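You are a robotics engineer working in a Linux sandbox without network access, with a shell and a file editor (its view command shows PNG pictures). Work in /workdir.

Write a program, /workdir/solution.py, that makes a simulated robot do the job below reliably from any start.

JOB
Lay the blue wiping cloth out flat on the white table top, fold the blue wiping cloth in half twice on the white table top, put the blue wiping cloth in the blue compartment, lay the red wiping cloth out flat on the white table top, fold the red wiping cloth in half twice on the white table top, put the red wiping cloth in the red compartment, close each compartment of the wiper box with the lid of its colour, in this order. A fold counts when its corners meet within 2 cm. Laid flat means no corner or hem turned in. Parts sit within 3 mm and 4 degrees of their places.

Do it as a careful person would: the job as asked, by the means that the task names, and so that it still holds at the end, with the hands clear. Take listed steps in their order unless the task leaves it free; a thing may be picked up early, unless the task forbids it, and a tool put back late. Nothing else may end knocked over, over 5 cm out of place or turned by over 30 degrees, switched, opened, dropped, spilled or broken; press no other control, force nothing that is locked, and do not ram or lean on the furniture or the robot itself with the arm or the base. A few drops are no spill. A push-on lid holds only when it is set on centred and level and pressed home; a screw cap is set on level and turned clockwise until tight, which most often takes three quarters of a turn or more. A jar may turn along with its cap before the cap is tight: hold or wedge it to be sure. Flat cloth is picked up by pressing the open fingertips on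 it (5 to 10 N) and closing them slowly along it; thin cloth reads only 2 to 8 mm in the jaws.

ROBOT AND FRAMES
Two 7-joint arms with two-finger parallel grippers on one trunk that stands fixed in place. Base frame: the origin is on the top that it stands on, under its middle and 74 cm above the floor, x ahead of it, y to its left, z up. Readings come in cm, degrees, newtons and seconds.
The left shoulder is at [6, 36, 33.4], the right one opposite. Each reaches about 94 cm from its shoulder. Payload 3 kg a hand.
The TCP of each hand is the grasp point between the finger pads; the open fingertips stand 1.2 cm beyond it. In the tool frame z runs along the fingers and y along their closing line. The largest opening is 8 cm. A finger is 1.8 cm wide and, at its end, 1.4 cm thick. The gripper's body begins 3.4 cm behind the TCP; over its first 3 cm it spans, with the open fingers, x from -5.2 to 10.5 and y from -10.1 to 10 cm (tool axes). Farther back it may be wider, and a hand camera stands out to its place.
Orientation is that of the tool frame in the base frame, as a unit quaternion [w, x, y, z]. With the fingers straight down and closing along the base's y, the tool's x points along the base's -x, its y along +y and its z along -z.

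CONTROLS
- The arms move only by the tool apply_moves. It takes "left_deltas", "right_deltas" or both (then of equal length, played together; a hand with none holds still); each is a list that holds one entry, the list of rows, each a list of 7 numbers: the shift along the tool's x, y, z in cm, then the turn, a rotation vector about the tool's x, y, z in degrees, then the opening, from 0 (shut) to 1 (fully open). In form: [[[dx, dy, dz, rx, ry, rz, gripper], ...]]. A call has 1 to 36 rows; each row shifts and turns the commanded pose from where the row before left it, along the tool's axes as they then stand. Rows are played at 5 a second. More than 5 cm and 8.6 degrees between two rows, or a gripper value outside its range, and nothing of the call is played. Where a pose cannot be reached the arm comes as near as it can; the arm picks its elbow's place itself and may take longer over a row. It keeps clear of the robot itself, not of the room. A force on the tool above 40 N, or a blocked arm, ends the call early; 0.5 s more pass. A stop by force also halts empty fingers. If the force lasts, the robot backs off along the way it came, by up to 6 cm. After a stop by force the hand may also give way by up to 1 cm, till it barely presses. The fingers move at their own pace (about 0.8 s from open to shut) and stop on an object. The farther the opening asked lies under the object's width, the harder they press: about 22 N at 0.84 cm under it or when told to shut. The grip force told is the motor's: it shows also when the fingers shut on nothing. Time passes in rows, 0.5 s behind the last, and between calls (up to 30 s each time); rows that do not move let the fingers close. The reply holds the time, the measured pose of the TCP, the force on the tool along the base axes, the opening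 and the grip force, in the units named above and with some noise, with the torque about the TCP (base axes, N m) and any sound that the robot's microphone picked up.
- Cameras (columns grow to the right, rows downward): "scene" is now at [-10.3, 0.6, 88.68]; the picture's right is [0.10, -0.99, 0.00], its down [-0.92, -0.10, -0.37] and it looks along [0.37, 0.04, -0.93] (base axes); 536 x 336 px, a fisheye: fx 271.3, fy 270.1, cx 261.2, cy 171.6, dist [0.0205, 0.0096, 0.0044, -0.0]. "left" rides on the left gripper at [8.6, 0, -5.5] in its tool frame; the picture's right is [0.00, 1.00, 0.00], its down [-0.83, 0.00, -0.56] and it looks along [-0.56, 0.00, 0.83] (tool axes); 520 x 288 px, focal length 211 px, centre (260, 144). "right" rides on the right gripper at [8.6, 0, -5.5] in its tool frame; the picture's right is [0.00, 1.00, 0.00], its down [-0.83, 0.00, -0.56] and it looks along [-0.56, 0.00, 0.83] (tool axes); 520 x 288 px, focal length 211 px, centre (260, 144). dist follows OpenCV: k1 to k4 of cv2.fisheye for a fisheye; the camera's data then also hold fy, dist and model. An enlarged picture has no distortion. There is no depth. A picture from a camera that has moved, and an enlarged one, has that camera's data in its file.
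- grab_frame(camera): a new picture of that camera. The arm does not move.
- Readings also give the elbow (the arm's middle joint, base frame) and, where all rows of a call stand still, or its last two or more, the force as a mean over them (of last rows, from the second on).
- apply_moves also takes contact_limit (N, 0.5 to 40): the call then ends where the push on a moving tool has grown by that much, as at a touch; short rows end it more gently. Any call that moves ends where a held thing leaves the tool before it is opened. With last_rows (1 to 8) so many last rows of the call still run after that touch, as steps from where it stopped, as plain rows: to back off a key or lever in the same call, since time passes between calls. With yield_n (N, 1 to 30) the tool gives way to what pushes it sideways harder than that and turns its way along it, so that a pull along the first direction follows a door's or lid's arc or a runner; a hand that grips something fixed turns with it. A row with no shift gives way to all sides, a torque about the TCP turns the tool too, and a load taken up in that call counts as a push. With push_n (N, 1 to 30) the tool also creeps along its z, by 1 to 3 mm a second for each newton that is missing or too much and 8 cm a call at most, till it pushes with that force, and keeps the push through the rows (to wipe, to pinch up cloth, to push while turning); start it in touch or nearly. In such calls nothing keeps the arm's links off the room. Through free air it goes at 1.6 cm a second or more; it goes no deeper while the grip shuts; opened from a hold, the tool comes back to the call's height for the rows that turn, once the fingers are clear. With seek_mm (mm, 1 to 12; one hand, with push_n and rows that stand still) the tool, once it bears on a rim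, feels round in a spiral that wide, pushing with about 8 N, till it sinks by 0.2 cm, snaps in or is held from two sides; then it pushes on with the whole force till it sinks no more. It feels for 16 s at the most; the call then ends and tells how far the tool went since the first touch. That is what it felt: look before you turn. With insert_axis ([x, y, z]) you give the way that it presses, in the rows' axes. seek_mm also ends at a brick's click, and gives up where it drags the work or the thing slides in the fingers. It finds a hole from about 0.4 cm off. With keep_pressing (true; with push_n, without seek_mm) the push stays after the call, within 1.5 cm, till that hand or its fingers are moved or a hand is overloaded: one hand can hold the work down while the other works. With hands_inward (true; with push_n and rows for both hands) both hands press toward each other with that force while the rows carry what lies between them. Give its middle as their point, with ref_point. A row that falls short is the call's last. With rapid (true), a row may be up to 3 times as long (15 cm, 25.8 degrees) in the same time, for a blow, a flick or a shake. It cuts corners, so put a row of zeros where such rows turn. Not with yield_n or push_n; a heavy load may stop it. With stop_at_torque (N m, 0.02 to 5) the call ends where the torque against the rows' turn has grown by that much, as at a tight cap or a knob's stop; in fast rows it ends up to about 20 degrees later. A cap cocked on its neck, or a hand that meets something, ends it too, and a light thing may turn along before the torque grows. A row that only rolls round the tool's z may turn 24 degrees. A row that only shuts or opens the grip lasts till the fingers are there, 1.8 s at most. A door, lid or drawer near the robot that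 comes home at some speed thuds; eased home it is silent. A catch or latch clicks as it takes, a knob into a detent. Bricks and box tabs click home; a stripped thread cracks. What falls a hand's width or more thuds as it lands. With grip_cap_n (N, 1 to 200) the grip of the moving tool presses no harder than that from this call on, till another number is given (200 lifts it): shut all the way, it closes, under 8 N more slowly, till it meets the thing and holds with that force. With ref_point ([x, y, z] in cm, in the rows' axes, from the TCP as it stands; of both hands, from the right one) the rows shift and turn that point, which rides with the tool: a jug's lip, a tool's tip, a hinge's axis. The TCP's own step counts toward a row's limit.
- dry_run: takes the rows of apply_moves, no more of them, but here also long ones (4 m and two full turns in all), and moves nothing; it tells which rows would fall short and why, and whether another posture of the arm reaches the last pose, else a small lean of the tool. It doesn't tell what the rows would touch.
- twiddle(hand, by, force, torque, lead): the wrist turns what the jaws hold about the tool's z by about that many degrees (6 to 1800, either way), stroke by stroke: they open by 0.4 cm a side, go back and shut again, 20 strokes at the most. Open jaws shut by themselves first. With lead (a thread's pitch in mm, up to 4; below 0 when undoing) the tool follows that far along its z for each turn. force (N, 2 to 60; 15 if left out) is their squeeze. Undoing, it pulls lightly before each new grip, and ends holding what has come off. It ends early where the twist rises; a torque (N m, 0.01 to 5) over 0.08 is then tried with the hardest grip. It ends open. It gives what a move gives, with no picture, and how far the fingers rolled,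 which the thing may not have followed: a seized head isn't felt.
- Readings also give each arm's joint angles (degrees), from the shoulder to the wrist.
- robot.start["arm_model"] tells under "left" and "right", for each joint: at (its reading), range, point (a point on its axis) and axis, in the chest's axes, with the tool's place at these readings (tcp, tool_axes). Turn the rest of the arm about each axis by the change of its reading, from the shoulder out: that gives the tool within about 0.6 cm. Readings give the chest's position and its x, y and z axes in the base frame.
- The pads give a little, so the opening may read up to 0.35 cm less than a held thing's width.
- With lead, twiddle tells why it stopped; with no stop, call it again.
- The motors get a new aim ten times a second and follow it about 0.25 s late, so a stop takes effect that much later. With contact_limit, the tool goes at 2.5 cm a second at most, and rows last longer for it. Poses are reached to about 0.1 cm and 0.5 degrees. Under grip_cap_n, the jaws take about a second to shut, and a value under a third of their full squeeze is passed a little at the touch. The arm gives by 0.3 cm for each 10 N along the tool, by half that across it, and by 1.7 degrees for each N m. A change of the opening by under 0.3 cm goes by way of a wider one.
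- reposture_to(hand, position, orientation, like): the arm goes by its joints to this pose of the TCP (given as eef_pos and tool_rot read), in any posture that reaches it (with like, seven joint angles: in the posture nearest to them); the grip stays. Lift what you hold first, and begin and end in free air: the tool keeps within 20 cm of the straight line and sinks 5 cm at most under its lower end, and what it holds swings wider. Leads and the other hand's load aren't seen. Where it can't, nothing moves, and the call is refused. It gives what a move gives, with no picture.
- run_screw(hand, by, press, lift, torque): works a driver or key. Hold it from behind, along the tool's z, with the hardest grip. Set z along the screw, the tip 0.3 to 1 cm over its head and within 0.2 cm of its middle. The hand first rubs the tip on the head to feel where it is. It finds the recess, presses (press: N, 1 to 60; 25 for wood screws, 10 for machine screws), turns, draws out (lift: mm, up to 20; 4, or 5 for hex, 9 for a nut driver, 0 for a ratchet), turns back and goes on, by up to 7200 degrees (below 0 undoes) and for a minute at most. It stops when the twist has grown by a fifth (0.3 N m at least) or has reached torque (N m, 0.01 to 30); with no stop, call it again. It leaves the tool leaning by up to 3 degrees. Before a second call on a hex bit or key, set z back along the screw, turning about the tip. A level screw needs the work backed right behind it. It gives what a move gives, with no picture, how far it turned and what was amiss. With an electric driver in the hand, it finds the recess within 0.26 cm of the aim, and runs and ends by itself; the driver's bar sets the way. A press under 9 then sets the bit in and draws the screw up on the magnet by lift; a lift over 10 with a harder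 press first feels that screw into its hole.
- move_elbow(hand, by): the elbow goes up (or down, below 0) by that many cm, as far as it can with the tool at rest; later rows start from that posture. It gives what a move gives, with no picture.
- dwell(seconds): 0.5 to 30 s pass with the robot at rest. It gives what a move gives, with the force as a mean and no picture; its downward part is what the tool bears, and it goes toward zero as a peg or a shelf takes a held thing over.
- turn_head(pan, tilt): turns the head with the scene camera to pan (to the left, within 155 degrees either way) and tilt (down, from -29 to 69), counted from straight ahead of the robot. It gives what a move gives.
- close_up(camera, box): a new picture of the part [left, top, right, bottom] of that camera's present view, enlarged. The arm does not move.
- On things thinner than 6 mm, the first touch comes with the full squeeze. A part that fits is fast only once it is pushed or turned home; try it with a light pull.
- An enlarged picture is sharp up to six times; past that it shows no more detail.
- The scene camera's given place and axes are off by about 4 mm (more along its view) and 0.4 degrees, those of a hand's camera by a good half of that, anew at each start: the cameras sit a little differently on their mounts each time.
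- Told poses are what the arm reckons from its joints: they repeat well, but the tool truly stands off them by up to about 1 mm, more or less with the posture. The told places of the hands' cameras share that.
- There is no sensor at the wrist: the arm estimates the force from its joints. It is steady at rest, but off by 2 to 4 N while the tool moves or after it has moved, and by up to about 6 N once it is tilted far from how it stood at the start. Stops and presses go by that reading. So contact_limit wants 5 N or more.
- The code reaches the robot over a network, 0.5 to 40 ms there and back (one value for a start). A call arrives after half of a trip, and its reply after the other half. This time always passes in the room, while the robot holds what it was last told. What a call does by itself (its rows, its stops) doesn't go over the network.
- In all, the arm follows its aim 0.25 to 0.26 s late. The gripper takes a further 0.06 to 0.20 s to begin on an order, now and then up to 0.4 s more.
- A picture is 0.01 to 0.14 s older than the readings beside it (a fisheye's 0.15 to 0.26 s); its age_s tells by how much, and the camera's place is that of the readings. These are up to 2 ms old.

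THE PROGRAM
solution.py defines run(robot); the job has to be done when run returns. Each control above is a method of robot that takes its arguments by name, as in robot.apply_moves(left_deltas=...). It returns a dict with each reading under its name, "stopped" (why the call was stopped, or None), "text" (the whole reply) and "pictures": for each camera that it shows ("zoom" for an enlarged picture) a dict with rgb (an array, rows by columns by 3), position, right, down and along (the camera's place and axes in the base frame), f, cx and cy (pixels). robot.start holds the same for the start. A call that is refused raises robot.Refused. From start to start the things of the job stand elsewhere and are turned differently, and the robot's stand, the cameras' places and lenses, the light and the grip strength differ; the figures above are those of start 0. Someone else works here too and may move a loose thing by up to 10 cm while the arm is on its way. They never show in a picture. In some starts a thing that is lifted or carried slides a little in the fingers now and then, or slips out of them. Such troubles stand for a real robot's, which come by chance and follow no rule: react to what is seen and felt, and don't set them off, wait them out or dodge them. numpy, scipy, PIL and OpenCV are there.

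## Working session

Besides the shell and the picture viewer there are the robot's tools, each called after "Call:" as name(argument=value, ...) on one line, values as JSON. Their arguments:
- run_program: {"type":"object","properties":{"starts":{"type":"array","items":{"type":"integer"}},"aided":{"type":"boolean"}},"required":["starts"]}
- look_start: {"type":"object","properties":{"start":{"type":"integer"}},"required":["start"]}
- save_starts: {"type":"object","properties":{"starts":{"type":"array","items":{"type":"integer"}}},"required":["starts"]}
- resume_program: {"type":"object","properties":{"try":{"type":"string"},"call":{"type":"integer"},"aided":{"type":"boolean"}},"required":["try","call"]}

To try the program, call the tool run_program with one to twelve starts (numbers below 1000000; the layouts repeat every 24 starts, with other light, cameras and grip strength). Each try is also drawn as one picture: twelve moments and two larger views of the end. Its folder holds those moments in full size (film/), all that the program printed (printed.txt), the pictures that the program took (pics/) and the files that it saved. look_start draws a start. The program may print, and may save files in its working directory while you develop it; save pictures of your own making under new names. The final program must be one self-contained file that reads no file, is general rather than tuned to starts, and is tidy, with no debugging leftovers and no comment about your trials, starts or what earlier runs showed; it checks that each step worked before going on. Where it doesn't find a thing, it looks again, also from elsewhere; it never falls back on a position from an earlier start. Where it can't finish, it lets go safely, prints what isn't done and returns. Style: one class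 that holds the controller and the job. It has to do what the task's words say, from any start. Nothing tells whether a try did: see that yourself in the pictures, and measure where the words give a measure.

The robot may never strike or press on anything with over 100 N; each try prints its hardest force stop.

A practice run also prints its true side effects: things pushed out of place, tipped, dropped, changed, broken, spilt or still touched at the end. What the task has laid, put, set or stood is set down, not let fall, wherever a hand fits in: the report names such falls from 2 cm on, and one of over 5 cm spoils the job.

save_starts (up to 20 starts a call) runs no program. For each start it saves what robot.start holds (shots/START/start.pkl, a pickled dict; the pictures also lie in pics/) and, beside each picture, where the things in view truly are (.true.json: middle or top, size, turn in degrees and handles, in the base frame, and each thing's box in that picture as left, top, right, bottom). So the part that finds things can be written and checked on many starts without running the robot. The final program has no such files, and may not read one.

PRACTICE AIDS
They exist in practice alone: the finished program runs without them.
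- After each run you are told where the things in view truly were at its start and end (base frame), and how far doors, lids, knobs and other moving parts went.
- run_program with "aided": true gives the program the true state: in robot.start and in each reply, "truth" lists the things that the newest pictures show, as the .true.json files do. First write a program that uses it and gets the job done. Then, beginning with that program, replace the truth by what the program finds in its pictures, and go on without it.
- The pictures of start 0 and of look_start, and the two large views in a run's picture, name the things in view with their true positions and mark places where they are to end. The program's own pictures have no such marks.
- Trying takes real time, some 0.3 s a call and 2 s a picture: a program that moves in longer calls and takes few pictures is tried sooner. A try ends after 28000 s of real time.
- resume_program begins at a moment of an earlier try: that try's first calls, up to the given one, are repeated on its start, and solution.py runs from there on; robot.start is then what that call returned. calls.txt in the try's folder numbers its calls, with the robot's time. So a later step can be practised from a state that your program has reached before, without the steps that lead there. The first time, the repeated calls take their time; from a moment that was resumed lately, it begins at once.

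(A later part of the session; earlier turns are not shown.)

View /workdir/view/a.png

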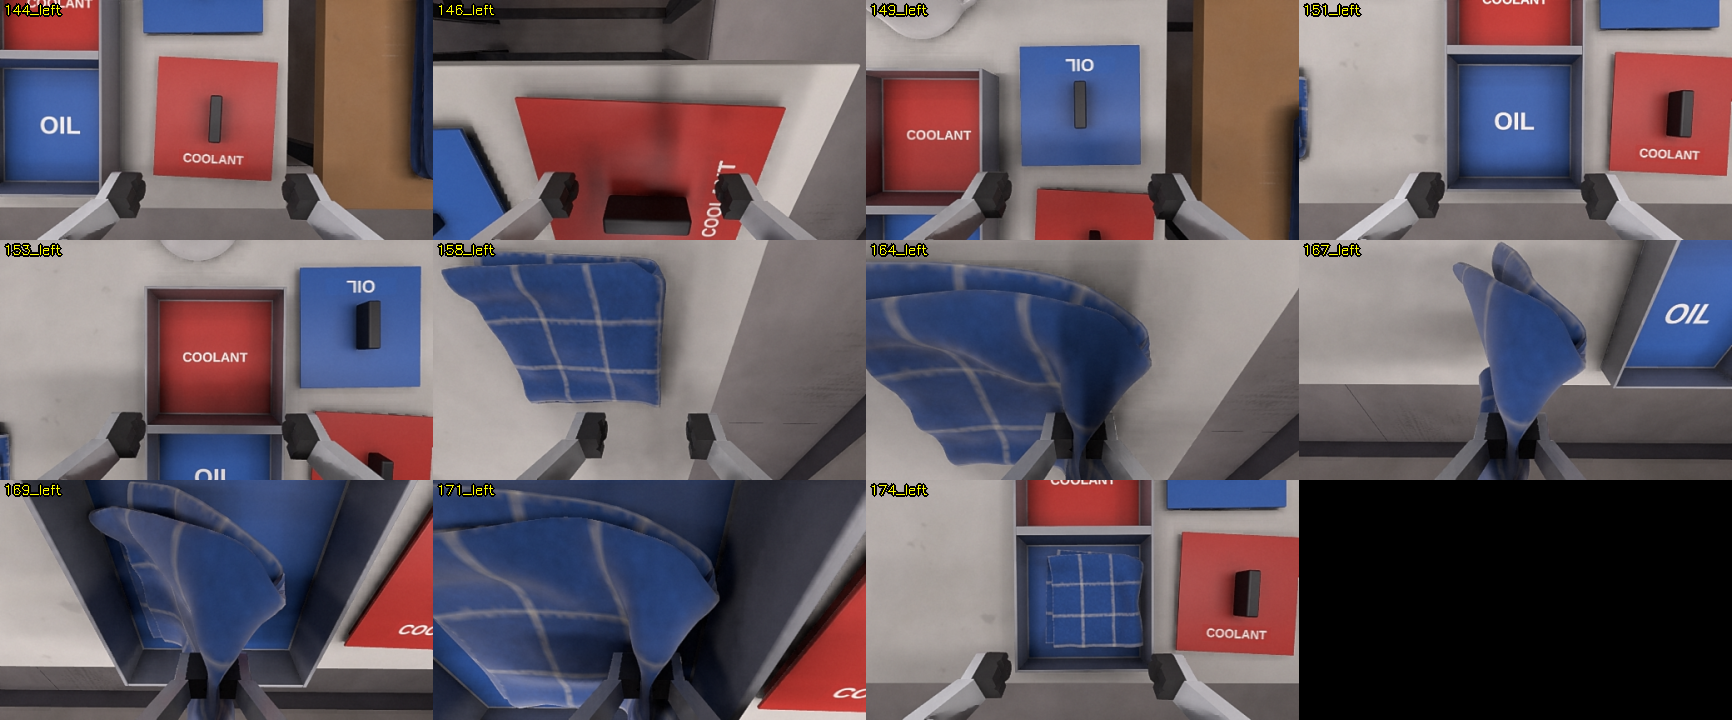

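```bash
cd /workdir && wc -l core.py dev.py && sed -n 1,420p core.py
```

```text
  571 core.py
   66 dev.py
  637 total
"""Flatten, fold and stow two wiping cloths, then close the wiper box with its two lids."""
from types import SimpleNamespace

import cv2
import numpy as np
from scipy.spatial.transform import Rotation

HANDS = ("right", "left")
SIDE = {"right": -1, "left": 1}
SHOULDER = {"right": np.array([6.0, -36.0]), "left": np.array([6.0, 36.0])}
PARK = {"right": (53, -44), "left": (47, 62)}
REST_POSTURE = [-15, 10, 0, 135, 0, 35, -105]
AHEAD, LEFT = np.eye(2)
CLOTH, CELL = 30.0, 5.0         # side of a cloth and of one square of its check, cm
TOUCH = 1.4                     # height of the TCP when the fingertips meet one layer of cloth
EMPTY = 0.08                    # shut jaws that read less than this hold nothing
# The way of the fingertips that lays a hanging cloth out: distance before the end, and height.
LAY = ((31, 29), (26, 26.5), (20, 21.3), (13, 14.8), (7.5, 8.8), (3.7, 3.6), (2, 1.1), (0, 1.1))
# The same for a cloth that hangs doubled: distance before the end, height of the TCP, and lean.
FOLD_LAY = ((22, 16, 10), (17, 13.5, 15), (12, 10.3, 20), (7, 6.3, 25), (4, 3.8, 25), (2, 2.6, 25), (0, 2.6, 25))


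def unit(vector):
    return np.asarray(vector, float) / (np.linalg.norm(vector) + 1e-9)


def across(vector):
    return np.array([-vector[1], vector[0]])


def bearing(vector):
    return np.degrees(np.arctan2(vector[1], vector[0]))


def heading(degrees):
    return np.array([np.cos(np.radians(degrees)), np.sin(np.radians(degrees))])


def nearest_turn(angle, to, period):
    return (angle - to + period / 2) % period - period / 2 + to


def disc(size):
    return cv2.getStructuringElement(cv2.MORPH_ELLIPSE, (int(size) | 1, int(size) | 1))


def pose(xy=(np.nan, np.nan), z=np.nan, yaw=np.nan, lean=(np.nan, np.nan), gap=np.nan):
    """A waypoint; what is left out stays as it is. lean tips the wrist that way, in degrees."""
    return np.array([*xy, z, yaw, *lean, gap], float)


def attitude(waypoint):
    """The tool's orientation at a waypoint: fingers down, turned by yaw, then leant."""
    return (Rotation.from_rotvec([-waypoint[5], waypoint[4], 0], degrees=True)
            * Rotation.from_euler("z", waypoint[3], degrees=True) * Rotation.from_quat([0, 1, 0, 0]))


class WiperJob:
    """The controller of the robot and the job that it does."""

    def __init__(self, robot):
        self.robot = robot
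        self.state = dict(robot.start)
        self.aim = {hand: pose(yaw=0, gap=8) for hand in HANDS}
        for hand in HANDS:
            self.adopt_pose(hand)
        self.scene_shift = np.zeros(2)      # error of the scene camera on the table, from the hand cameras
        self.box_side = None                # y of the box wall that faces the cloths
        self.table_end = None               # x of the far edge of the table
        self.lane = None                    # y of the middle of the place where cloths are worked

    # ------------------------------------------------------------------ motion

    def call(self, control, **arguments):
        reply = getattr(self.robot, control)(**arguments)
        self.state.update(reply)
        return reply

    def position(self, hand):
        return np.array(self.state[hand + "_eef_pos"], float)

    def width(self, hand):
        return self.state[hand + "_gripper_width"]

    def adopt_pose(self, hand):
        """Take the measured pose as the one that the next rows start from."""
        turn = Rotation.from_quat(np.roll(self.state[hand + "_tool_rot"], -1))
        up = turn.apply([0, 0, -1])
        lean = unit(up[:2]) * np.degrees(np.arccos(min(1.0, up[2])))
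        upright = Rotation.from_rotvec([lean[1], -lean[0], 0], degrees=True) * turn
        yaw = nearest_turn(bearing(upright.apply([-1, 0, 0])), self.aim[hand][3], 360)
        place = self.position(hand)
        self.aim[hand] = pose(place[:2], place[2], yaw, lean, self.aim[hand][6])

    def move(self, paths, step=4.8, hold=0, **options):
        """Lead the hands through their waypoints in step with each other; tell whether they arrived."""
        tracks = {hand: [self.aim[hand]] for hand in paths}
        for index in range(max(map(len, paths.values()))):
            goals, count = {}, 1
            for hand, path in paths.items():
                last, goal = tracks[hand][-1], path[min(index, len(path) - 1)]
                goals[hand] = np.where(np.isnan(goal), last, goal)
                change = goals[hand] - last
                count = max(count, np.linalg.norm(change[:3]) / step, np.linalg.norm(change[3:6]) / 7.5)
            for hand, track in tracks.items():
                track.extend(np.linspace(track[-1], goals[hand], int(np.ceil(count)) + 1)[1:])
        rows = {}
        for hand, track in tracks.items():
            track.extend([track[-1]] * hold)
            rows[hand] = [[*attitude(a).inv().apply(b[:3] - a[:3]).tolist(),
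                           *(attitude(a).inv() * attitude(b)).as_rotvec(degrees=True).tolist(),
                           float(np.clip(b[6] / 8, 0, 1))] for a, b in zip(track, track[1:])]
        total = max(map(len, rows.values()))
        for first in range(0, total, 36):
            last = min(total, first + 36)
            deltas = {hand + "_deltas": [rows[hand][first:last]] for hand in paths}
            reply = self.call("apply_moves", **deltas, **options)
            arrived = not reply["stopped"]
            for hand, track in tracks.items():
                self.aim[hand] = track[last]
                if reply["stopped"]:
                    self.aim[hand] = min(track[first:last + 1],
                                         key=lambda point: np.linalg.norm(point[:3] - self.position(hand)))
                if reply["stopped"] or np.linalg.norm(self.position(hand) - track[last][:3]) > 1.5:
                    self.adopt_pose(hand)
                    arrived = False
            if not arrived:
                return False
        return True

    @staticmethod
    def easy_lean(hand, xy):
        """Near its own shoulder an arm reaches the table only with the wrist leant outward."""
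        outward = xy - SHOULDER[hand]
        return unit(outward) * np.clip(2.5 * (33 - np.linalg.norm(outward)), 0, 38)

    def arc(self, hand, goal, clear):
        """Waypoints that lift a hand to a clear height and swing it round its shoulder to the goal."""
        start = self.aim[hand].copy()
        start[2] = max(start[2], clear)
        goal = np.where(np.isnan(goal), start, goal)
        first, last = start[:2] - SHOULDER[hand], goal[:2] - SHOULDER[hand]
        shares = np.linspace(0, 1, 2 + int(abs(bearing(last) - bearing(first)) // 25))
        path = [start + share * (goal - start) for share in shares]
        for share, point in zip(shares, path):
            reach = np.interp(share, [0, 1], [np.linalg.norm(first), np.linalg.norm(last)])
            point[:2] = SHOULDER[hand] + reach * heading(np.interp(share, [0, 1], [bearing(first), bearing(last)]))
        return path

    def travel(self, goals, clear=10):
        return self.move({hand: self.arc(hand, goal, clear) for hand, goal in goals.items()})

    def park(self):
        """Take both open hands out of the scene camera's way, with the elbows in their rest posture."""
        self.let_go()
        goals = {hand: pose(PARK[hand], 17, -90 * SIDE[hand], (0, 0), 4) for hand in HANDS}
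        away = {hand: goal for hand, goal in goals.items() if np.abs(self.aim[hand] - goal).max() > 1}
        if away:
            self.travel(away)
        for hand, goal in goals.items():
            astray = np.linalg.norm(self.position(hand) - goal[:3]) > 2
            if astray or abs(self.state[hand + "_joint angles"][2]) > 20:
                try:
                    self.call("reposture_to", hand=hand, position=goal[:3].tolist(),
                              orientation=np.roll(attitude(goal).as_quat(), 1).tolist(), like=REST_POSTURE)
                    self.aim[hand] = goal
                    self.adopt_pose(hand)
                except self.robot.Refused:
                    self.travel({hand: goal}, clear=20)

    # ------------------------------------------------------------------ pictures

    @staticmethod
    def project(camera, points):
        rays = np.asarray(points, float) - camera["position"]
        x, y, z = rays @ camera["right"], rays @ camera["down"], rays @ camera["along"]
        if camera.get("model") == "fisheye":
            radius = np.hypot(x, y) + 1e-9
            angle = np.arctan2(radius, z)
            scale = angle * np.polyval([*camera["dist"][::-1], 1], angle ** 2) / radius
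        else:
            scale = 1 / np.maximum(z, 1e-3)
        return np.stack([camera["cx"] + camera["f"] * x * scale,
                         camera["cy"] + camera.get("fy", camera["f"]) * y * scale], -1)

    def picture(self, camera):
        return self.call("grab_frame", camera=camera)["pictures"][camera]

    def top_view(self, camera, low, high, scale, height=0.2, shift=(0, 0)):
        """The picture drawn onto a level plane; columns run along x and rows along y, scale a cm."""
        x, y = np.meshgrid(*(np.arange(low[k], high[k], 1 / scale) - shift[k] for k in (0, 1)))
        pixels = self.project(camera, np.stack([x, y, np.full_like(x, height)], -1)).astype(np.float32)
        image = cv2.remap(np.ascontiguousarray(camera["rgb"]), pixels, None, cv2.INTER_LINEAR)
        image = cv2.GaussianBlur(image.astype(np.float32), (0, 0), 0.07 * scale)
        bright = image.max(2)
        table = (bright - image.min(2) < 0.25 * bright) & (bright > 30)
        white = np.median(image[table & (bright >= np.median(bright[table]))], 0) if table.any() else 160
        return SimpleNamespace(image=image / white, low=np.asarray(low, float), scale=scale)

    @staticmethod
    def tint(view, colour):
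        """How blue or how red each pixel is, whatever its brightness."""
        red, green, blue = np.moveaxis(view.image, 2, 0)
        strong, weak = (blue, red) if colour == "blue" else (red, np.maximum(green, blue))
        return (strong - weak) / (strong + weak + 0.1)

    @staticmethod
    def sample(view, layer, points):
        """A layer of a view at these points of the table; zero outside of the view."""
        x, y = np.moveaxis(np.round((points - view.low) * view.scale).astype(int), -1, 0)
        inside = (x >= 0) & (y >= 0) & (x < layer.shape[1]) & (y < layer.shape[0])
        return layer[y * inside, x * inside] * inside

    @staticmethod
    def outlines(view, mask, least):
        """The outlines, in cm, of the patches of a mask that cover at least that area; largest first."""
        contours = cv2.findContours(mask.astype(np.uint8), cv2.RETR_EXTERNAL, cv2.CHAIN_APPROX_NONE)[0]
        outlines = [(contour[:, 0] / view.scale + view.low).astype(np.float32) for contour in contours]
        return sorted((line for line in outlines if cv2.contourArea(line) >= least), key=cv2.contourArea, reverse=True)

    def survey(self):
        """Find the side of the box and the far edge of the table, which bound the work place."""
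        view = self.top_view(self.picture("scene"), (5, 15), (70, 80), 3, height=0.4)
        patches = [line for colour in ("blue", "red")
                   for line in self.outlines(view, self.tint(view, colour) > 0.3, 100)]
        if not patches:
            return False
        self.box_side = min(np.percentile(line[:, 1], 90) for line in patches) - 18.8
        self.lane = self.box_side - 31
        view = self.top_view(self.state["pictures"]["scene"], (50, self.lane - 20), (75, self.lane + 25), 4, height=0)
        bright = np.median(view.image.mean(2), 0)
        self.table_end = 50 + (np.argmax(bright[:-4] - bright[4:]) + 2) / 4
        return True

    # ------------------------------------------------------------------ seeing cloth

    def mark_cloth(self, view, colour):
        """Add to a view where the cloth is, and where it is without the white lines of its check."""
        tint = self.tint(view, colour)
        view.mask = cv2.morphologyEx((tint > 0.2).astype(np.uint8), cv2.MORPH_CLOSE, disc(1.1 * view.scale))
        plain = (tint > 0.2) & (tint > 0.72 * cv2.morphologyEx(tint, cv2.MORPH_CLOSE, disc(1.3 * view.scale)))
        view.plain = cv2.morphologyEx(plain.astype(np.uint8), cv2.MORPH_OPEN, disc(0.7 * view.scale))
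        return view

    def rough_outline(self, scene, colour):
        view = self.top_view(scene, (5, -60), (self.table_end + 5, self.box_side - 0.5), 3, shift=self.scene_shift)
        outlines = self.outlines(view, self.mark_cloth(view, colour).mask, 40)
        return outlines[0] if outlines else None

    def find_cloth(self, colour):
        """A sharp top view of the cloth with its outline and its flat facets, or None."""
        for pan in (None, -35, 25, 0):
            if pan is not None:
                self.call("turn_head", pan=pan, tilt=58)
            self.scene = self.picture("scene")
            outline = self.rough_outline(self.scene, colour)
            if outline is None:
                continue
            low, high = outline.min(0) - 4, outline.max(0) + 4
            pixels = self.project(self.scene, np.c_[outline - self.scene_shift, np.zeros(len(outline))])
            size = np.array(self.scene["rgb"].shape[1::-1])
            half = min(np.ptp(pixels, axis=0).max() / 2 + 10, size[1] / 2)
            middle = np.clip((pixels.min(0) + pixels.max(0)) / 2, half, size - half)
            box = [int(value) for value in (*(middle - half), *(middle + half))]
            zoom = self.call("close_up", camera="scene", box=box)["pictures"]["zoom"]
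            cloth = self.read_cloth(self.top_view(zoom, low, high, 10, shift=self.scene_shift), colour)
            if cloth:
                return cloth
        return None

    def read_cloth(self, view, colour):
        outlines = self.outlines(view, self.mark_cloth(view, colour).mask, 40)
        if not outlines:
            return None
        moments = cv2.moments(outlines[0])
        view.colour, view.outline, view.area = colour, outlines[0], moments["m00"]
        view.middle = np.array([moments["m10"], moments["m01"]]) / moments["m00"]
        view.facets = self.facets(view)
        return view

    def facets(self, view):
        """The flat pieces of a cloth, largest first: whole squares of the check that share one lattice."""
        squares = []
        for outline in self.outlines(view, view.plain, 12):
            middle, sides, angle = cv2.minAreaRect(outline)
            if 3.5 < min(sides) and max(sides) < 5.4 and cv2.contourArea(outline) > 0.8 * sides[0] * sides[1]:
                squares.append((np.array(middle), angle))
        facets = []
        while squares:
            found = [(*squares.pop(), (0, 0))]
            for middle, angle, cell in found:
                for turn, (di, dj) in enumerate(((1, 0), (0, 1), (-1, 0), (0, -1))):
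                    expected = middle + CELL * heading(angle + 90 * turn)
                    for index, (other, other_angle) in enumerate(squares):
                        other_angle = nearest_turn(other_angle, angle, 90)
                        if np.linalg.norm(other - expected) < 0.9 and abs(other_angle - angle) < 12:
                            found.append((squares.pop(index)[0], other_angle, (cell[0] + di, cell[1] + dj)))
                            break
            middles, angles, cells = (np.array(column) for column in zip(*found))
            seen, ideal = (middles - middles.mean(0)) @ [1, 1j], (cells - cells.mean(0)) @ [1, 1j]
            first = heading(np.angle(seen @ ideal.conj(), deg=True) if len(found) > 1 else angles[0])
            axes = np.array([first, across(first)])
            facets.append(SimpleNamespace(axes=axes, cells=cells, middles=middles,
                                          origin=middles.mean(0) - CELL * cells.mean(0) @ axes))
        return sorted(facets, key=lambda facet: -len(facet.cells))

    def borders_table(self, cloth, middle, outward):
        """Whether bare table lies beyond that side of a square of the check."""
        band = [middle + depth * outward + along * across(outward) for depth in (3.2, 4.2) for along in (-1.5, 0, 1.5)]
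        return self.sample(cloth, cloth.mask, np.array(band)).sum() <= 1

    def free_hems(self, cloth):
        """Rows of flat squares along the outline, with the way into the cloth and which ends are corners."""
        hems = []
        for facet in cloth.facets:
            for way in np.array([(1, 0), (0, 1), (-1, 0), (0, -1)]):
                outward = way @ facet.axes
                along = across(outward) * (1 if across(outward)[1] > 0 else -1)
                outermost = facet.middles[facet.cells @ way == (facet.cells @ way).max()]
                row = sorted((m for m in outermost if self.borders_table(cloth, m, outward)), key=lambda m: m @ along)
                if row:
                    corners = [self.borders_table(cloth, row[0], -along), self.borders_table(cloth, row[-1], along)]
                    hems.append(SimpleNamespace(row=row, inward=-outward, along=along, corners=corners, facet=facet))
        return hems

    def rectangle(self, cloth, cells):
        """Where the largest facet lies if it spans that many squares, and how far the outline strays from that."""
        if not cloth.facets:
            return None
        facet = cloth.facets[0]
        span = np.ptp(facet.cells, axis=0) + 1
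        if sorted(span) != sorted(cells):
            return None
        middle = facet.origin + CELL * (facet.cells.min(0) + facet.cells.max(0)) / 2 @ facet.axes
        half = span * CELL / 2 - 0.25
        border = [np.roll([side, along], k) for k in (0, 1) for side in (-1, 1) for along in np.linspace(-1, 1, 31)]
        depths = [cv2.pointPolygonTest(cloth.outline, tuple(point), True) for point in middle + (border * half) @ facet.axes]
        return SimpleNamespace(middle=middle, axes=facet.axes[np.argsort(-span)], squares=len(facet.cells),
                               lack=-min(depths), excess=max(depths))

    def lies_flat(self, cloth):
        square = self.rectangle(cloth, (6, 6))
        return bool(square) and square.squares >= 33 and square.lack < 0.8

    # ------------------------------------------------------------------ handling cloth

    def grasp_pose(self, hand, xy, closing, yaw_near=None, lean=(0, 0), gap=4):
        """The pose above a pinch that closes along that line, or None where the hand cannot work."""
        yaw = nearest_turn(bearing(closing) - 90, -70 * SIDE[hand] if yaw_near is None else yaw_near, 180)
        body = max((x * heading(yaw) + y * across(heading(yaw)))[1] for x in (-10.5, 5.2) for y in (-10, 10))
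        reach = np.linalg.norm(xy - SHOULDER[hand])
        if not 19 < reach < 76 or xy[0] > self.table_end - 1.5 or xy[1] + body > self.box_side:
            return None
        return pose(xy, 10, yaw, self.easy_lean(hand, xy) + lean, gap)

    def cloth_shift(self, hand, cloth):
        """How far the hand's camera sees the cloth from where the scene camera saw it; None if it looks different."""
        xy = self.aim[hand][:2]
        view = self.mark_cloth(self.top_view(self.picture(hand), xy - 7, xy + 7, 10), cloth.colour)
        steps = np.arange(-95, 95) / 10
        expected = self.sample(cloth, cloth.plain, xy + np.stack(np.meshgrid(steps, steps), -1))
        blurred = [cv2.GaussianBlur(layer.astype(np.float32), (0, 0), 2.5) for layer in (expected, view.plain)]
        _, likeness, _, place = cv2.minMaxLoc(cv2.matchTemplate(*blurred, cv2.TM_CCOEFF_NORMED))
        self.likeness = likeness
        return 2.5 - np.array(place) / 10 if likeness > 0.65 else None

    def pinch(self, grasps, cloth=None, thickness=0.0, press=True):
        """Press the open fingertips on the cloth and shut them; with a view of it, check and trim the aim first."""
        if not self.travel(grasps):
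            return False
        spots = {hand: grasp[:2] for hand, grasp in grasps.items()}
        if cloth:
            shifts = [self.cloth_shift(hand, cloth) for hand in grasps]
            if any(shift is None for shift in shifts):
                return False
            spots = {hand: spots[hand] + shift for hand, shift in zip(grasps, shifts)}
            self.scene_shift = np.clip(self.scene_shift + 0.5 * np.mean(shifts, 0), -2, 2)
        self.move({hand: [pose(xy, TOUCH + thickness + 3), pose(z=TOUCH + thickness + 0.4)] for hand, xy in spots.items()},
                  step=3)
        heights = {hand: TOUCH + thickness - 0.2 for hand in grasps}
        for _ in range(8 * press):
            self.move({hand: [pose(z=z)] for hand, z in heights.items()}, step=0.3)
            gives = {hand: self.position(hand)[2] - self.aim[hand][2] for hand in grasps}
            if all(0.15 < give < 0.35 for give in gives.values()):
                break
            heights = {hand: max(1.0, self.position(hand)[2] - 0.25) for hand in grasps}
        for _ in range(4):
            if self.move({hand: [pose(gap=0)] for hand in grasps}):
                break
            self.move({hand: [pose(z=self.position(hand)[2] + 0.1)] for hand in grasps})
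        self.move({hand: [pose(z=self.position(hand)[2] + 1.5, gap=0)] for hand in grasps})
        return self.holding(grasps)

    def holding(self, hands):
        return all(self.width(hand) > EMPTY for hand in hands)

    def let_go(self):
        """Set whatever the hands still hold down on the work place, and open them."""
        shut = [hand for hand in HANDS if self.aim[hand][6] < 1]
        if not shut:
            return
        if any(self.holding([hand]) and self.aim[hand][2] > 7 for hand in shut):
            shift = (self.table_end - 20, self.lane) - np.mean([self.aim[hand][:2] for hand in shut], 0)
            self.move({hand: [pose(self.aim[hand][:2] + shift), pose(z=5)] for hand in shut}, step=3)
        self.move({hand: [pose(gap=6), pose(z=max(self.aim[hand][2], 10))] for hand in shut})

    def pair_paths(self, end, way, profile, splay=0):
        """Both hands abreast, as far apart as they are, along (distance before the end, height, lean, gap)."""
        apart = self.aim["left"][:2] - self.aim["right"][:2]
        turn = nearest_turn(bearing(across(way)) - bearing(apart), 0, 360)
        half = np.linalg.norm(apart) / 2 - 0.05
        return {hand: [pose(end - before * way + SIDE[hand] * half * across(way), z, self.aim[hand][3] + turn,
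                            lean * way + SIDE[hand] * splay * across(way), gap)
                       for before, z, lean, gap in profile] for hand in HANDS}

    def carry_pair(self, middle, z, way, lean, splay=0):
        """Lift what both hands hold and turn it, evenly taut, until they stand abreast across that way."""
        start = (self.aim["left"] + self.aim["right"]) / 2
        apart = self.aim["left"][:2] - self.aim["right"][:2]
        turn = nearest_turn(bearing(across(way)) - bearing(apart), 0, 360)
```

```bash
cd /workdir && sed -n 420,900p core.py
```

```text
        turn = nearest_turn(bearing(across(way)) - bearing(apart), 0, 360)
        paths = {hand: [] for hand in HANDS}
        for share in np.linspace(0, 1, 7)[1:]:
            spoke = heading(bearing(apart) + share * turn)
            centre = start[:2] + share ** 1.5 * (middle - start[:2])
            for hand in HANDS:
                paths[hand].append(pose(centre + SIDE[hand] * (np.linalg.norm(apart) / 2 - 0.1) * spoke,
                                        np.interp(share, [0, 0.67], [start[2], z]), self.aim[hand][3] + share * turn,
                                        share * lean * way + SIDE[hand] * splay * spoke
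                                        + (1 - share) * start[4:6]))
        return self.move(paths, hold=3) and self.holding(HANDS)

    @staticmethod
    def arm_room(right, left):
        """How near either hand comes to the line from the other shoulder to its hand."""
        shares = np.linspace(0, 1, 40)[:, None]
        return min(np.linalg.norm(SHOULDER[hand] + shares * (own - SHOULDER[hand]) - other, axis=1).min()
                   for hand, own, other in (("right", right, left), ("left", left, right)))

    def hem_plan(self, hem):
        """Pinches for both hands on a free hem, well apart and clear of its corners; None if there is no room."""
        length = (hem.row[-1] - hem.row[0]) @ hem.along
        inset = np.clip((length - 14) / max(1, sum(hem.corners)), -1, self.inset - 2.5)
        spots = [middle - 1.4 * hem.inward + sign * (inset if corner else -1.3) * hem.along
                 for middle, corner, sign in zip((hem.row[0], hem.row[-1]), hem.corners, (1, -1))]
        right, left = max(spots, spots[::-1], key=lambda pair: self.arm_room(*pair))
        room, along = self.arm_room(right, left), unit(left - right)
        splay = np.clip(2 * (21 - room), 0, 15)
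        yaw = nearest_turn(bearing(along), 90, 360)
        grasps = {hand: self.grasp_pose(hand, xy, hem.inward, yaw - 90 - 90 * SIDE[hand], SIDE[hand] * splay * along)
                  for hand, xy in zip(HANDS, (right, left))}
        if room < (11.8 if along[1] > 0.5 else 14) or any(
                grasp is None or self.easy_lean(hand, grasp[:2] + 4 * AHEAD).any() for hand, grasp in grasps.items()):
            return None
        return SimpleNamespace(grasps=grasps, splay=splay, worth=length + len(hem.row) + 4 * sum(hem.corners) + along[1])

    def spread(self, share=1.0, splay=0):
        """Let the cloth hang between both hands and draw it out over the table."""
        apart = np.linalg.norm(self.aim["left"][:2] - self.aim["right"][:2])
        lean = np.interp(apart, [28, 40], [20, 32])
        end = np.array([self.table_end - 37 + 31 * share, self.lane + 1])
        lay = [(share * before, 1.3 + share * height, np.interp(height, [15, 29], [20, lean]), 0) for before, height in LAY]
        if not (self.carry_pair(end - lay[0][0] * AHEAD, lay[0][1] + 3, AHEAD, lean, splay)
                and self.move(self.pair_paths(end, AHEAD, lay, splay), step=3)):
            return False
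        return self.move(self.pair_paths(end, AHEAD, [(-0.5, 2.4, 20, 3), (-6, 2.2, 15, 3)], splay), step=1.2)

    def edge_spots(self, cloth):
        """Where one hand can pinch the cloth's edge: on free hems, or on whatever sticks out of the outline."""
        spots = []
        for hem in self.free_hems(cloth):
            for index, middle in enumerate(hem.row):
                slide = 1.5 * (hem.corners[0] * (index == 0) * 1 - hem.corners[1] * (index == len(hem.row) - 1))
                spots.append(SimpleNamespace(xy=middle - 1.4 * hem.inward + slide * hem.along, inward=hem.inward,
                                             gap=4, trust=6 + 8 * any(hem.corners)))
        for point in cv2.convexHull(cv2.approxPolyDP(cloth.outline, 0.7, True))[:, 0]:
            nearby = cloth.outline[np.linalg.norm(cloth.outline - point, axis=1) < 4]
            inward = unit(unit(nearby.mean(0) - point) + 0.5 * unit(cloth.middle - point))
            spots.append(SimpleNamespace(xy=point + 1.8 * inward, inward=inward, gap=4.5,
                                         trust=inward[0] + np.linalg.norm(nearby.mean(0) - point)))
        return spots

    def single_grasps(self, hand, cloth, worth):
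        spots = sorted(self.edge_spots(cloth), key=lambda spot: -spot.trust - worth(spot.xy))
        grasps = [self.grasp_pose(hand, spot.xy, spot.inward, gap=spot.gap) for spot in spots if worth(spot.xy) > -15]
        return [grasp for grasp in grasps if grasp is not None]

    def open_up(self, colour, grasp):
        """Trail the cloth out from one point of its edge, take its tail in the other hand and spread it crosswise."""
        if not self.pinch({"right": grasp}, thickness=0.3):
            return False
        end = np.array([self.table_end - 16, self.lane - 27])
        trail = [pose(end + 1.6 * before * LEFT, 1.2 + 1.42 * height) for before, height in LAY]
        hang = [pose((max(grasp[0], 44), grasp[1]), 20, lean=(0, 0)),
                pose(end + 25 * LEFT, 46, nearest_turn(0, grasp[3], 180)), pose(trail[0][:2], 44)]
        if not (self.move({"right": hang}, step=4, hold=4) and self.move({"right": trail}, step=3.5)):
            return False
        cloth = self.find_cloth(colour)
        tails = cloth and self.single_grasps("left", cloth, lambda xy: -abs(np.linalg.norm(xy - end) - 34))
        if tails and self.pinch({"left": tails[0]}, thickness=0.2):
            self.spread(share=0.9)
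        return True

    def clear_work_place(self, colour, cloth):
        """Set the other cloth aside if it is in the way and there is room; tell whether anything was tried."""
        outline = self.rough_outline(self.scene, colour)
        aside = np.array([self.table_end - 17, self.lane - 42])
        if outline is None or not ((outline[:, 0] > 18) & (outline[:, 1] > self.lane - 26)).any():
            return False
        if cloth.outline[:, 1].min() < self.lane - 31 or cloth.middle[1] < self.lane - 12:
            return False
        spot = outline.mean(0)
        spot = SHOULDER["right"] + unit(spot - SHOULDER["right"]) * max(21, np.linalg.norm(spot - SHOULDER["right"]))
        if self.pinch({"right": self.grasp_pose("right", spot, across(spot - SHOULDER["right"]), 40, gap=7)}, thickness=0.4, press=False):
            via = SHOULDER["right"] + 24 * AHEAD
            self.move({"right": [pose(z=12), pose(via, 14, 0, self.easy_lean("right", via) * 1.2),
                                 pose(aside + 4 * AHEAD, 14, lean=(0, 0)), pose(aside, 5)]})
        return True

    def flatten(self, colour, other):
        """Work the cloth until it lies flat; give the view of it then, or None."""
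        misses = 0
        for _ in range(self.rounds):
            self.park()
            cloth = self.find_cloth(colour)
            if not cloth:
                return None
            if other and self.clear_work_place(other, cloth):
                continue
            if self.lies_flat(cloth):
                return cloth
            plans = sorted(filter(None, map(self.hem_plan, self.free_hems(cloth))), key=lambda plan: -plan.worth)
            singles = self.single_grasps("right", cloth, lambda xy: np.linalg.norm(xy - cloth.middle))
            if plans and misses < 2:
                plan = plans[misses % len(plans)]
                worked = self.pinch(plan.grasps, cloth) and self.spread(splay=plan.splay)
            else:
                worked = bool(singles) and self.open_up(colour, singles[misses % len(singles)])
            misses = 0 if worked else misses + 1
        return None

    def fold(self, cloth, middle, crease, reach, gap, thickness, end, way):
        """Lift the cloth by both ends of its middle line and lay the two hanging halves down together."""
        crease = crease * np.sign(crease[1])
        splay = np.clip(2 * (21 - 2 * reach), 0, 15)
        grasps = {hand: self.grasp_pose(hand, middle + reach * SIDE[hand] * crease, across(crease),
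                                        bearing(crease) - 90 - 90 * SIDE[hand], splay * SIDE[hand] * crease, gap)
                  for hand in HANDS}
        lay = [(before, z + 2 * thickness, lean, 0) for before, z, lean in FOLD_LAY]
        leave = [(-ahead, z + 2 * thickness, lean, 3.2) for ahead, z, lean in ((0.5, 2.6, 25), (3, 2.4, 10), (7, 2.3, 0))]
        return (self.pinch(grasps, cloth, thickness) and self.carry_pair(end - lay[0][0] * way, 17, way, 10, splay)
                and self.move(self.pair_paths(end, way, lay, splay), step=2)
                and self.move(self.pair_paths(end, way, leave, splay), step=1.5))

    def fold_across(self, cloth):
        square = self.rectangle(cloth, (6, 6))
        crease = max(square.axes, key=lambda axis: abs(axis[1]))
        return self.fold(cloth, square.middle, crease, 13.2, 4, 0, np.array([self.table_end - 16, self.lane + 7]), heading(50))

    def fold_again(self, cloth):
        strip = self.rectangle(cloth, (6, 3))
        return self.fold(cloth, strip.middle, strip.axes[1], 5.9, self.gap2, 0.2, np.array([self.table_end - 10, self.lane]), AHEAD)

    def run(self):
        self.call("turn_head", pan=0, tilt=58)
        self.park()
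        self.survey()
        self.flatten("blue", "red")


def run(robot):
    WiperJob(robot).run()
```

```bash
cd /workdir && cat dev.py; cat tools/ed.py tools/setrun.py tools/lg.sh tools/ov.py tools/m.py; ls runs | tail -50
```

```text
import time, pickle, os, traceback
def R(x, n=1):
    return str(np.round(np.asarray(x, float), n).tolist()).replace(' ', '')
class Dev(WiperJob):
    inset = 4.5; rounds = 6
    def __init__(s, robot):
        s.lf = open('log.txt', 'w'); s.t0 = time.time(); s.n = 0; s.k = 0; s.truth = {}
        if 'left_eef_pos' not in robot.start: robot.start.update(robot.dwell(seconds=0.5))
        super().__init__(robot)
    def log(s, *a): print('[%d %.0f|%.0f]' % (s.k, s.state['time_s'], time.time() - s.t0), *a, file=s.lf, flush=True)
    def call(s, control, **a):
        s.k += 1
        try: r = super().call(control, **a)
        except s.robot.Refused as e: s.log('>> REFUSED', control, e); raise
        if isinstance(r.get('truth'), list): s.truth.update({t['name']: t for t in r['truth']})
        if control in ('apply_moves', 'reposture_to'):
            for h in HANDS:
                if h + '_deltas' in a or a.get('hand') == h:
                    s.log(control[:3], h[0], R(r[h + '_eef_pos'], 2), 'F', R(r[h + '_wrist_force'], 0), 'w', r[h + '_gripper_width'], 'q', R(r[h + '_joint angles'], 0).replace('.0', ''))
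            if r['stopped']: s.log('>> STOP', r['stopped'][:90])
            for l in r['text'].split('\n'):
                if 'reach' in l or 'sound' in l or 'heard' in l: s.log('>> !', l[:200])
        return r
    def tru(s, colour):
        t = s.truth.get(colour + ' wiping cloth')
        return '%s open %.2f top %.1f' % (R(t['own_corners']), t['lies_open'], t['top_z']) if t else ''
    def save(s, view, name, marks=()):
        im = np.clip(view.image * 190, 0, 255).astype(np.uint8)
        for p, c in marks: cv2.circle(im, tuple(int(v) for v in (np.asarray(p)[:2] - view.low) * view.scale), 4, c, -1)
        s.n += 1; cv2.imwrite('v%02d_%s.png' % (s.n, name), im.transpose(1, 0, 2)[::-1, ::-1, ::-1])
    def find_cloth(s, colour):
        c = super().find_cloth(colour)
        if c:
            t = s.truth.get(colour + ' wiping cloth')
            s.save(c, 'c%d' % s.k, [(m, (0, 255, 0)) for f in c.facets for m in f.middles] + [(p, (255, 0, 255)) for p in (t['own_corners'] if t else [])])
            q = [(k, s.rectangle(c, k)) for k in ((6, 6), (6, 3), (3, 3))]
            s.log('>> see v%02d' % s.n, 'area %.0f' % c.area, [len(f.cells) for f in c.facets], *['%s lack %.1f exc %.1f' % (k, r.lack, r.excess) for k, r in q if r], s.tru(colour))
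        return c
    def cloth_shift(s, hand, cloth):
        r = super().cloth_shift(hand, cloth); s.log('> shift', hand, r if r is None else R(r), '%.2f' % s.likeness); return r
    def pinch(s, grasps, *a, **k):
        r = super().pinch(grasps, *a, **k); s.log('>> pinch', r, *['%s %s w%.2f' % (h[0], R(g[[0, 1, 3]], 0).replace('.0', ''), s.width(h)) for h, g in grasps.items()]); return r
    def survey(s):
        r = super().survey(); s.log('>> survey', R([s.box_side, s.table_end])); return r
    film = False
    def move(s, paths, *a, **k):
        r = super().move(paths, *a, **k)
        h = list(paths)[-1]
        if s.film and s.aim[h][6] < 1 and len(paths[h]) > 1: s.picture(h); s.log('>> held', R(s.position(h)), s.tru(s.film))
        return r
def run(robot):
    s = Dev(robot); s.park(); s.survey(); s.film = 'blue'; h = 'left'
    for g in (pose((51, 64), 20, 0, (34, 0), 8), pose((47, 70), 6, -90, (0, -10), 8), pose((30, 62), 20, 0, (34, 0), 8), pose((52, 39), 20, 0, (34, 0), 8), pose((33, 39), 20, 0, (34, 0), 8)):
        s.travel({h: g}, clear=15); s.picture(h)
    s.park()
    c = s.find_cloth('blue'); pad = s.rectangle(c, (3, 3))
    way = max([*pad.axes, *-pad.axes], key=lambda a: a[0])
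    s.pinch({h: s.grasp_pose(h, pad.middle + (7.4 - 1.3) * way, way, -90, gap=4.6)}, c, thickness=0.4)
    s.picture(h); s.log('>>', s.tru('blue'))
    C = np.array([48.3, 39])
    s.move({h: [pose(pad.middle, 14), pose(C - 24 * LEFT, 19, 0)]}, step=3, hold=3)
    s.move({h: [pose(C + y * LEFT, z) for y, z in ((-12, 17), (-5, 14), (0, 10))]}, step=2)
    s.move({h: [pose(C + y * LEFT, z) for y, z in ((4, 6), (5.8, 3))]}, step=2)
    s.move({h: [pose(gap=3), pose(), pose(z=20)]}, step=2)
    s.travel({h: pose((52, 39), 20, 0, (34, 0), 8)}); s.picture(h); s.log('>>', s.tru('blue'), s.truth['wiper box']['centre'])
import re
class Src:
    def __init__(s,f='/workdir/core.py'): s.f=f; s.t=open(f).read()
    def rep(s,a,b):
        assert s.t.count(a)==1,(s.t.count(a),a); s.t=s.t.replace(a,b)
    def span(s,name):
        m=re.search(r'(    @\w+\n)?    def %s\(.*?\n(?=\n(    @|    def |    # ---|\n)|\Z)'%name,s.t,re.S); assert m,name; return m.span()
    def method(s,name,text):
        a,b=s.span(name); s.t=s.t[:a]+(text.strip('\n')+'\n'+s.t[b:] if text else s.t[b+1:])
    def after(s,name,text):
        a,b=s.span(name); s.t=s.t[:b]+'\n'+text.strip('\n')+'\n'+s.t[b:]
    def save(s):
        open(s.f,'w').write(s.t); t=open('/workdir/core.py').read()+open('/workdir/dev.py').read(); compile(t,'solution.py','exec'); open('/workdir/solution.py','w').write(t)
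import sys; sys.path.insert(0,'/workdir/tools'); from ed import *
d=Src('/workdir/dev.py'); d.t=d.t[:d.t.index('def run(robot)')]+sys.stdin.read(); d.save()
# lg.sh RUNGLOB [pattern]
for d in /workdir/runs/$1*; do echo "== $(basename $d)"; grep -E "${2:->>}" $d/log.txt | sed 's/stopped in//; s/out of reach, approached as far as the arm can//; s/; the commanded.*//; s/ (the reading.*//; s/|[0-9]*\] >*/]/' | cut -c1-${3:-190}; done
#!/usr/bin/env python3
# ov.py RUN [cell px] [first] [last] [starts..]: rows of saved views per start
import sys,glob,cv2,numpy as np,os,re
run=sys.argv[1]; S=int(sys.argv[2]) if len(sys.argv)>2 else 190
a=int(sys.argv[3]) if len(sys.argv)>3 else 0; b=int(sys.argv[4]) if len(sys.argv)>4 else 99
ds=sorted(glob.glob(f'/workdir/runs/{run}_*'),key=lambda d:int(d.split('start')[1]))
if len(sys.argv)>5: ds=[d for d in ds if d.split('start')[1] in sys.argv[5:]]
rows=[]; C=1900//S
for d in ds:
    r=[]
    for f in sorted(glob.glob(d+'/v*.png'))[a:b]:
        im=cv2.imread(f); k=min(S/max(im.shape[:2]),S/300); im=cv2.resize(im,None,fx=k,fy=k,interpolation=cv2.INTER_AREA)[:S,:S]
        c=np.full((S,S,3),90,np.uint8); c[:im.shape[0],:im.shape[1]]=im
        cv2.putText(c,d.split('start')[1]+' '+os.path.basename(f)[:-4],(2,11),0,0.38,(0,0,0),2); cv2.putText(c,d.split('start')[1]+' '+os.path.basename(f)[:-4],(2,11),0,0.38,(0,255,255),1); r.append(c)
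    for i in range(0,len(r),C): rows.append(np.hstack(r[i:i+C]))
W=max(r.shape[1] for r in rows)
cv2.imwrite('/workdir/view/a.png',np.vstack([np.pad(r,((0,2),(0,W-r.shape[1]),(0,0))) for r in rows]))
#!/usr/bin/env python3
# montage: m.py out cols height files...
import sys, cv2, numpy as np, os
out, cols, H = sys.argv[1], int(sys.argv[2]), int(sys.argv[3])
ims=[]
for f in sys.argv[4:]:
    im=cv2.imread(f); s=H/im.shape[0]
    im=cv2.resize(im,(int(im.shape[1]*s),H),interpolation=cv2.INTER_AREA if s<1 else cv2.INTER_CUBIC)
    n=os.path.basename(f)[:-4]
    cv2.putText(im,n,(3,14),0,0.45,(0,0,0),3); cv2.putText(im,n,(3,14),0,0.45,(0,255,255),1); ims.append(im)
rows=[np.hstack(ims[i:i+cols]) for i in range(0,len(ims),cols)]
W=max(r.shape[1] for r in rows)
cv2.imwrite('/workdir/view/'+out+'.png',np.vstack([np.pad(r,((0,0),(0,W-r.shape[1]),(0,0))) for r in rows]))
003_start0
004_start0
004_start1
004_start12
004_start6
005_start6
006_start6
007_start6
008_start6
009_start6
010_start6
011_start6
012_start6
013_start6
014_start6
015_start6
016_start6
017_start6
018_start6
019_start0
019_start1
019_start2
019_start3
019_start4
019_start5
020_start1
020_start2
020_start3
020_start4
020_start5
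020_start7
020_start8
020_start9
021_start0
022_start0
023_start0
024_start0
```

```bash
cd /workdir && python3 tools/m.py a 3 360 runs/024_start0/pics/{144,146,149,151,153,174}_left.png; cat shots/0/*left*.true.json | head -c 3000; ls shots/0 shots/0/pics; cat runs/024_start0/pics/144_left.json
```

```text
shots/0:
pics
start.pkl

shots/0/pics:
000_left.json
000_left.png
000_left.true.json
000_right.json
000_right.png
000_right.true.json
000_scene.json
000_scene.png
000_scene.true.json
{"position": [47.0, 63.92, 29.33], "right": [0.001, 1.0, 0.0075], "down": [0.9999, -0.0011, 0.0104], "along": [0.0104, 0.0075, -0.9999], "f": 211.1, "cx": 260.0, "cy": 144.0, "age_s": 0.021}cat: 'shots/0/*left*.true.json': No such file or directory
```

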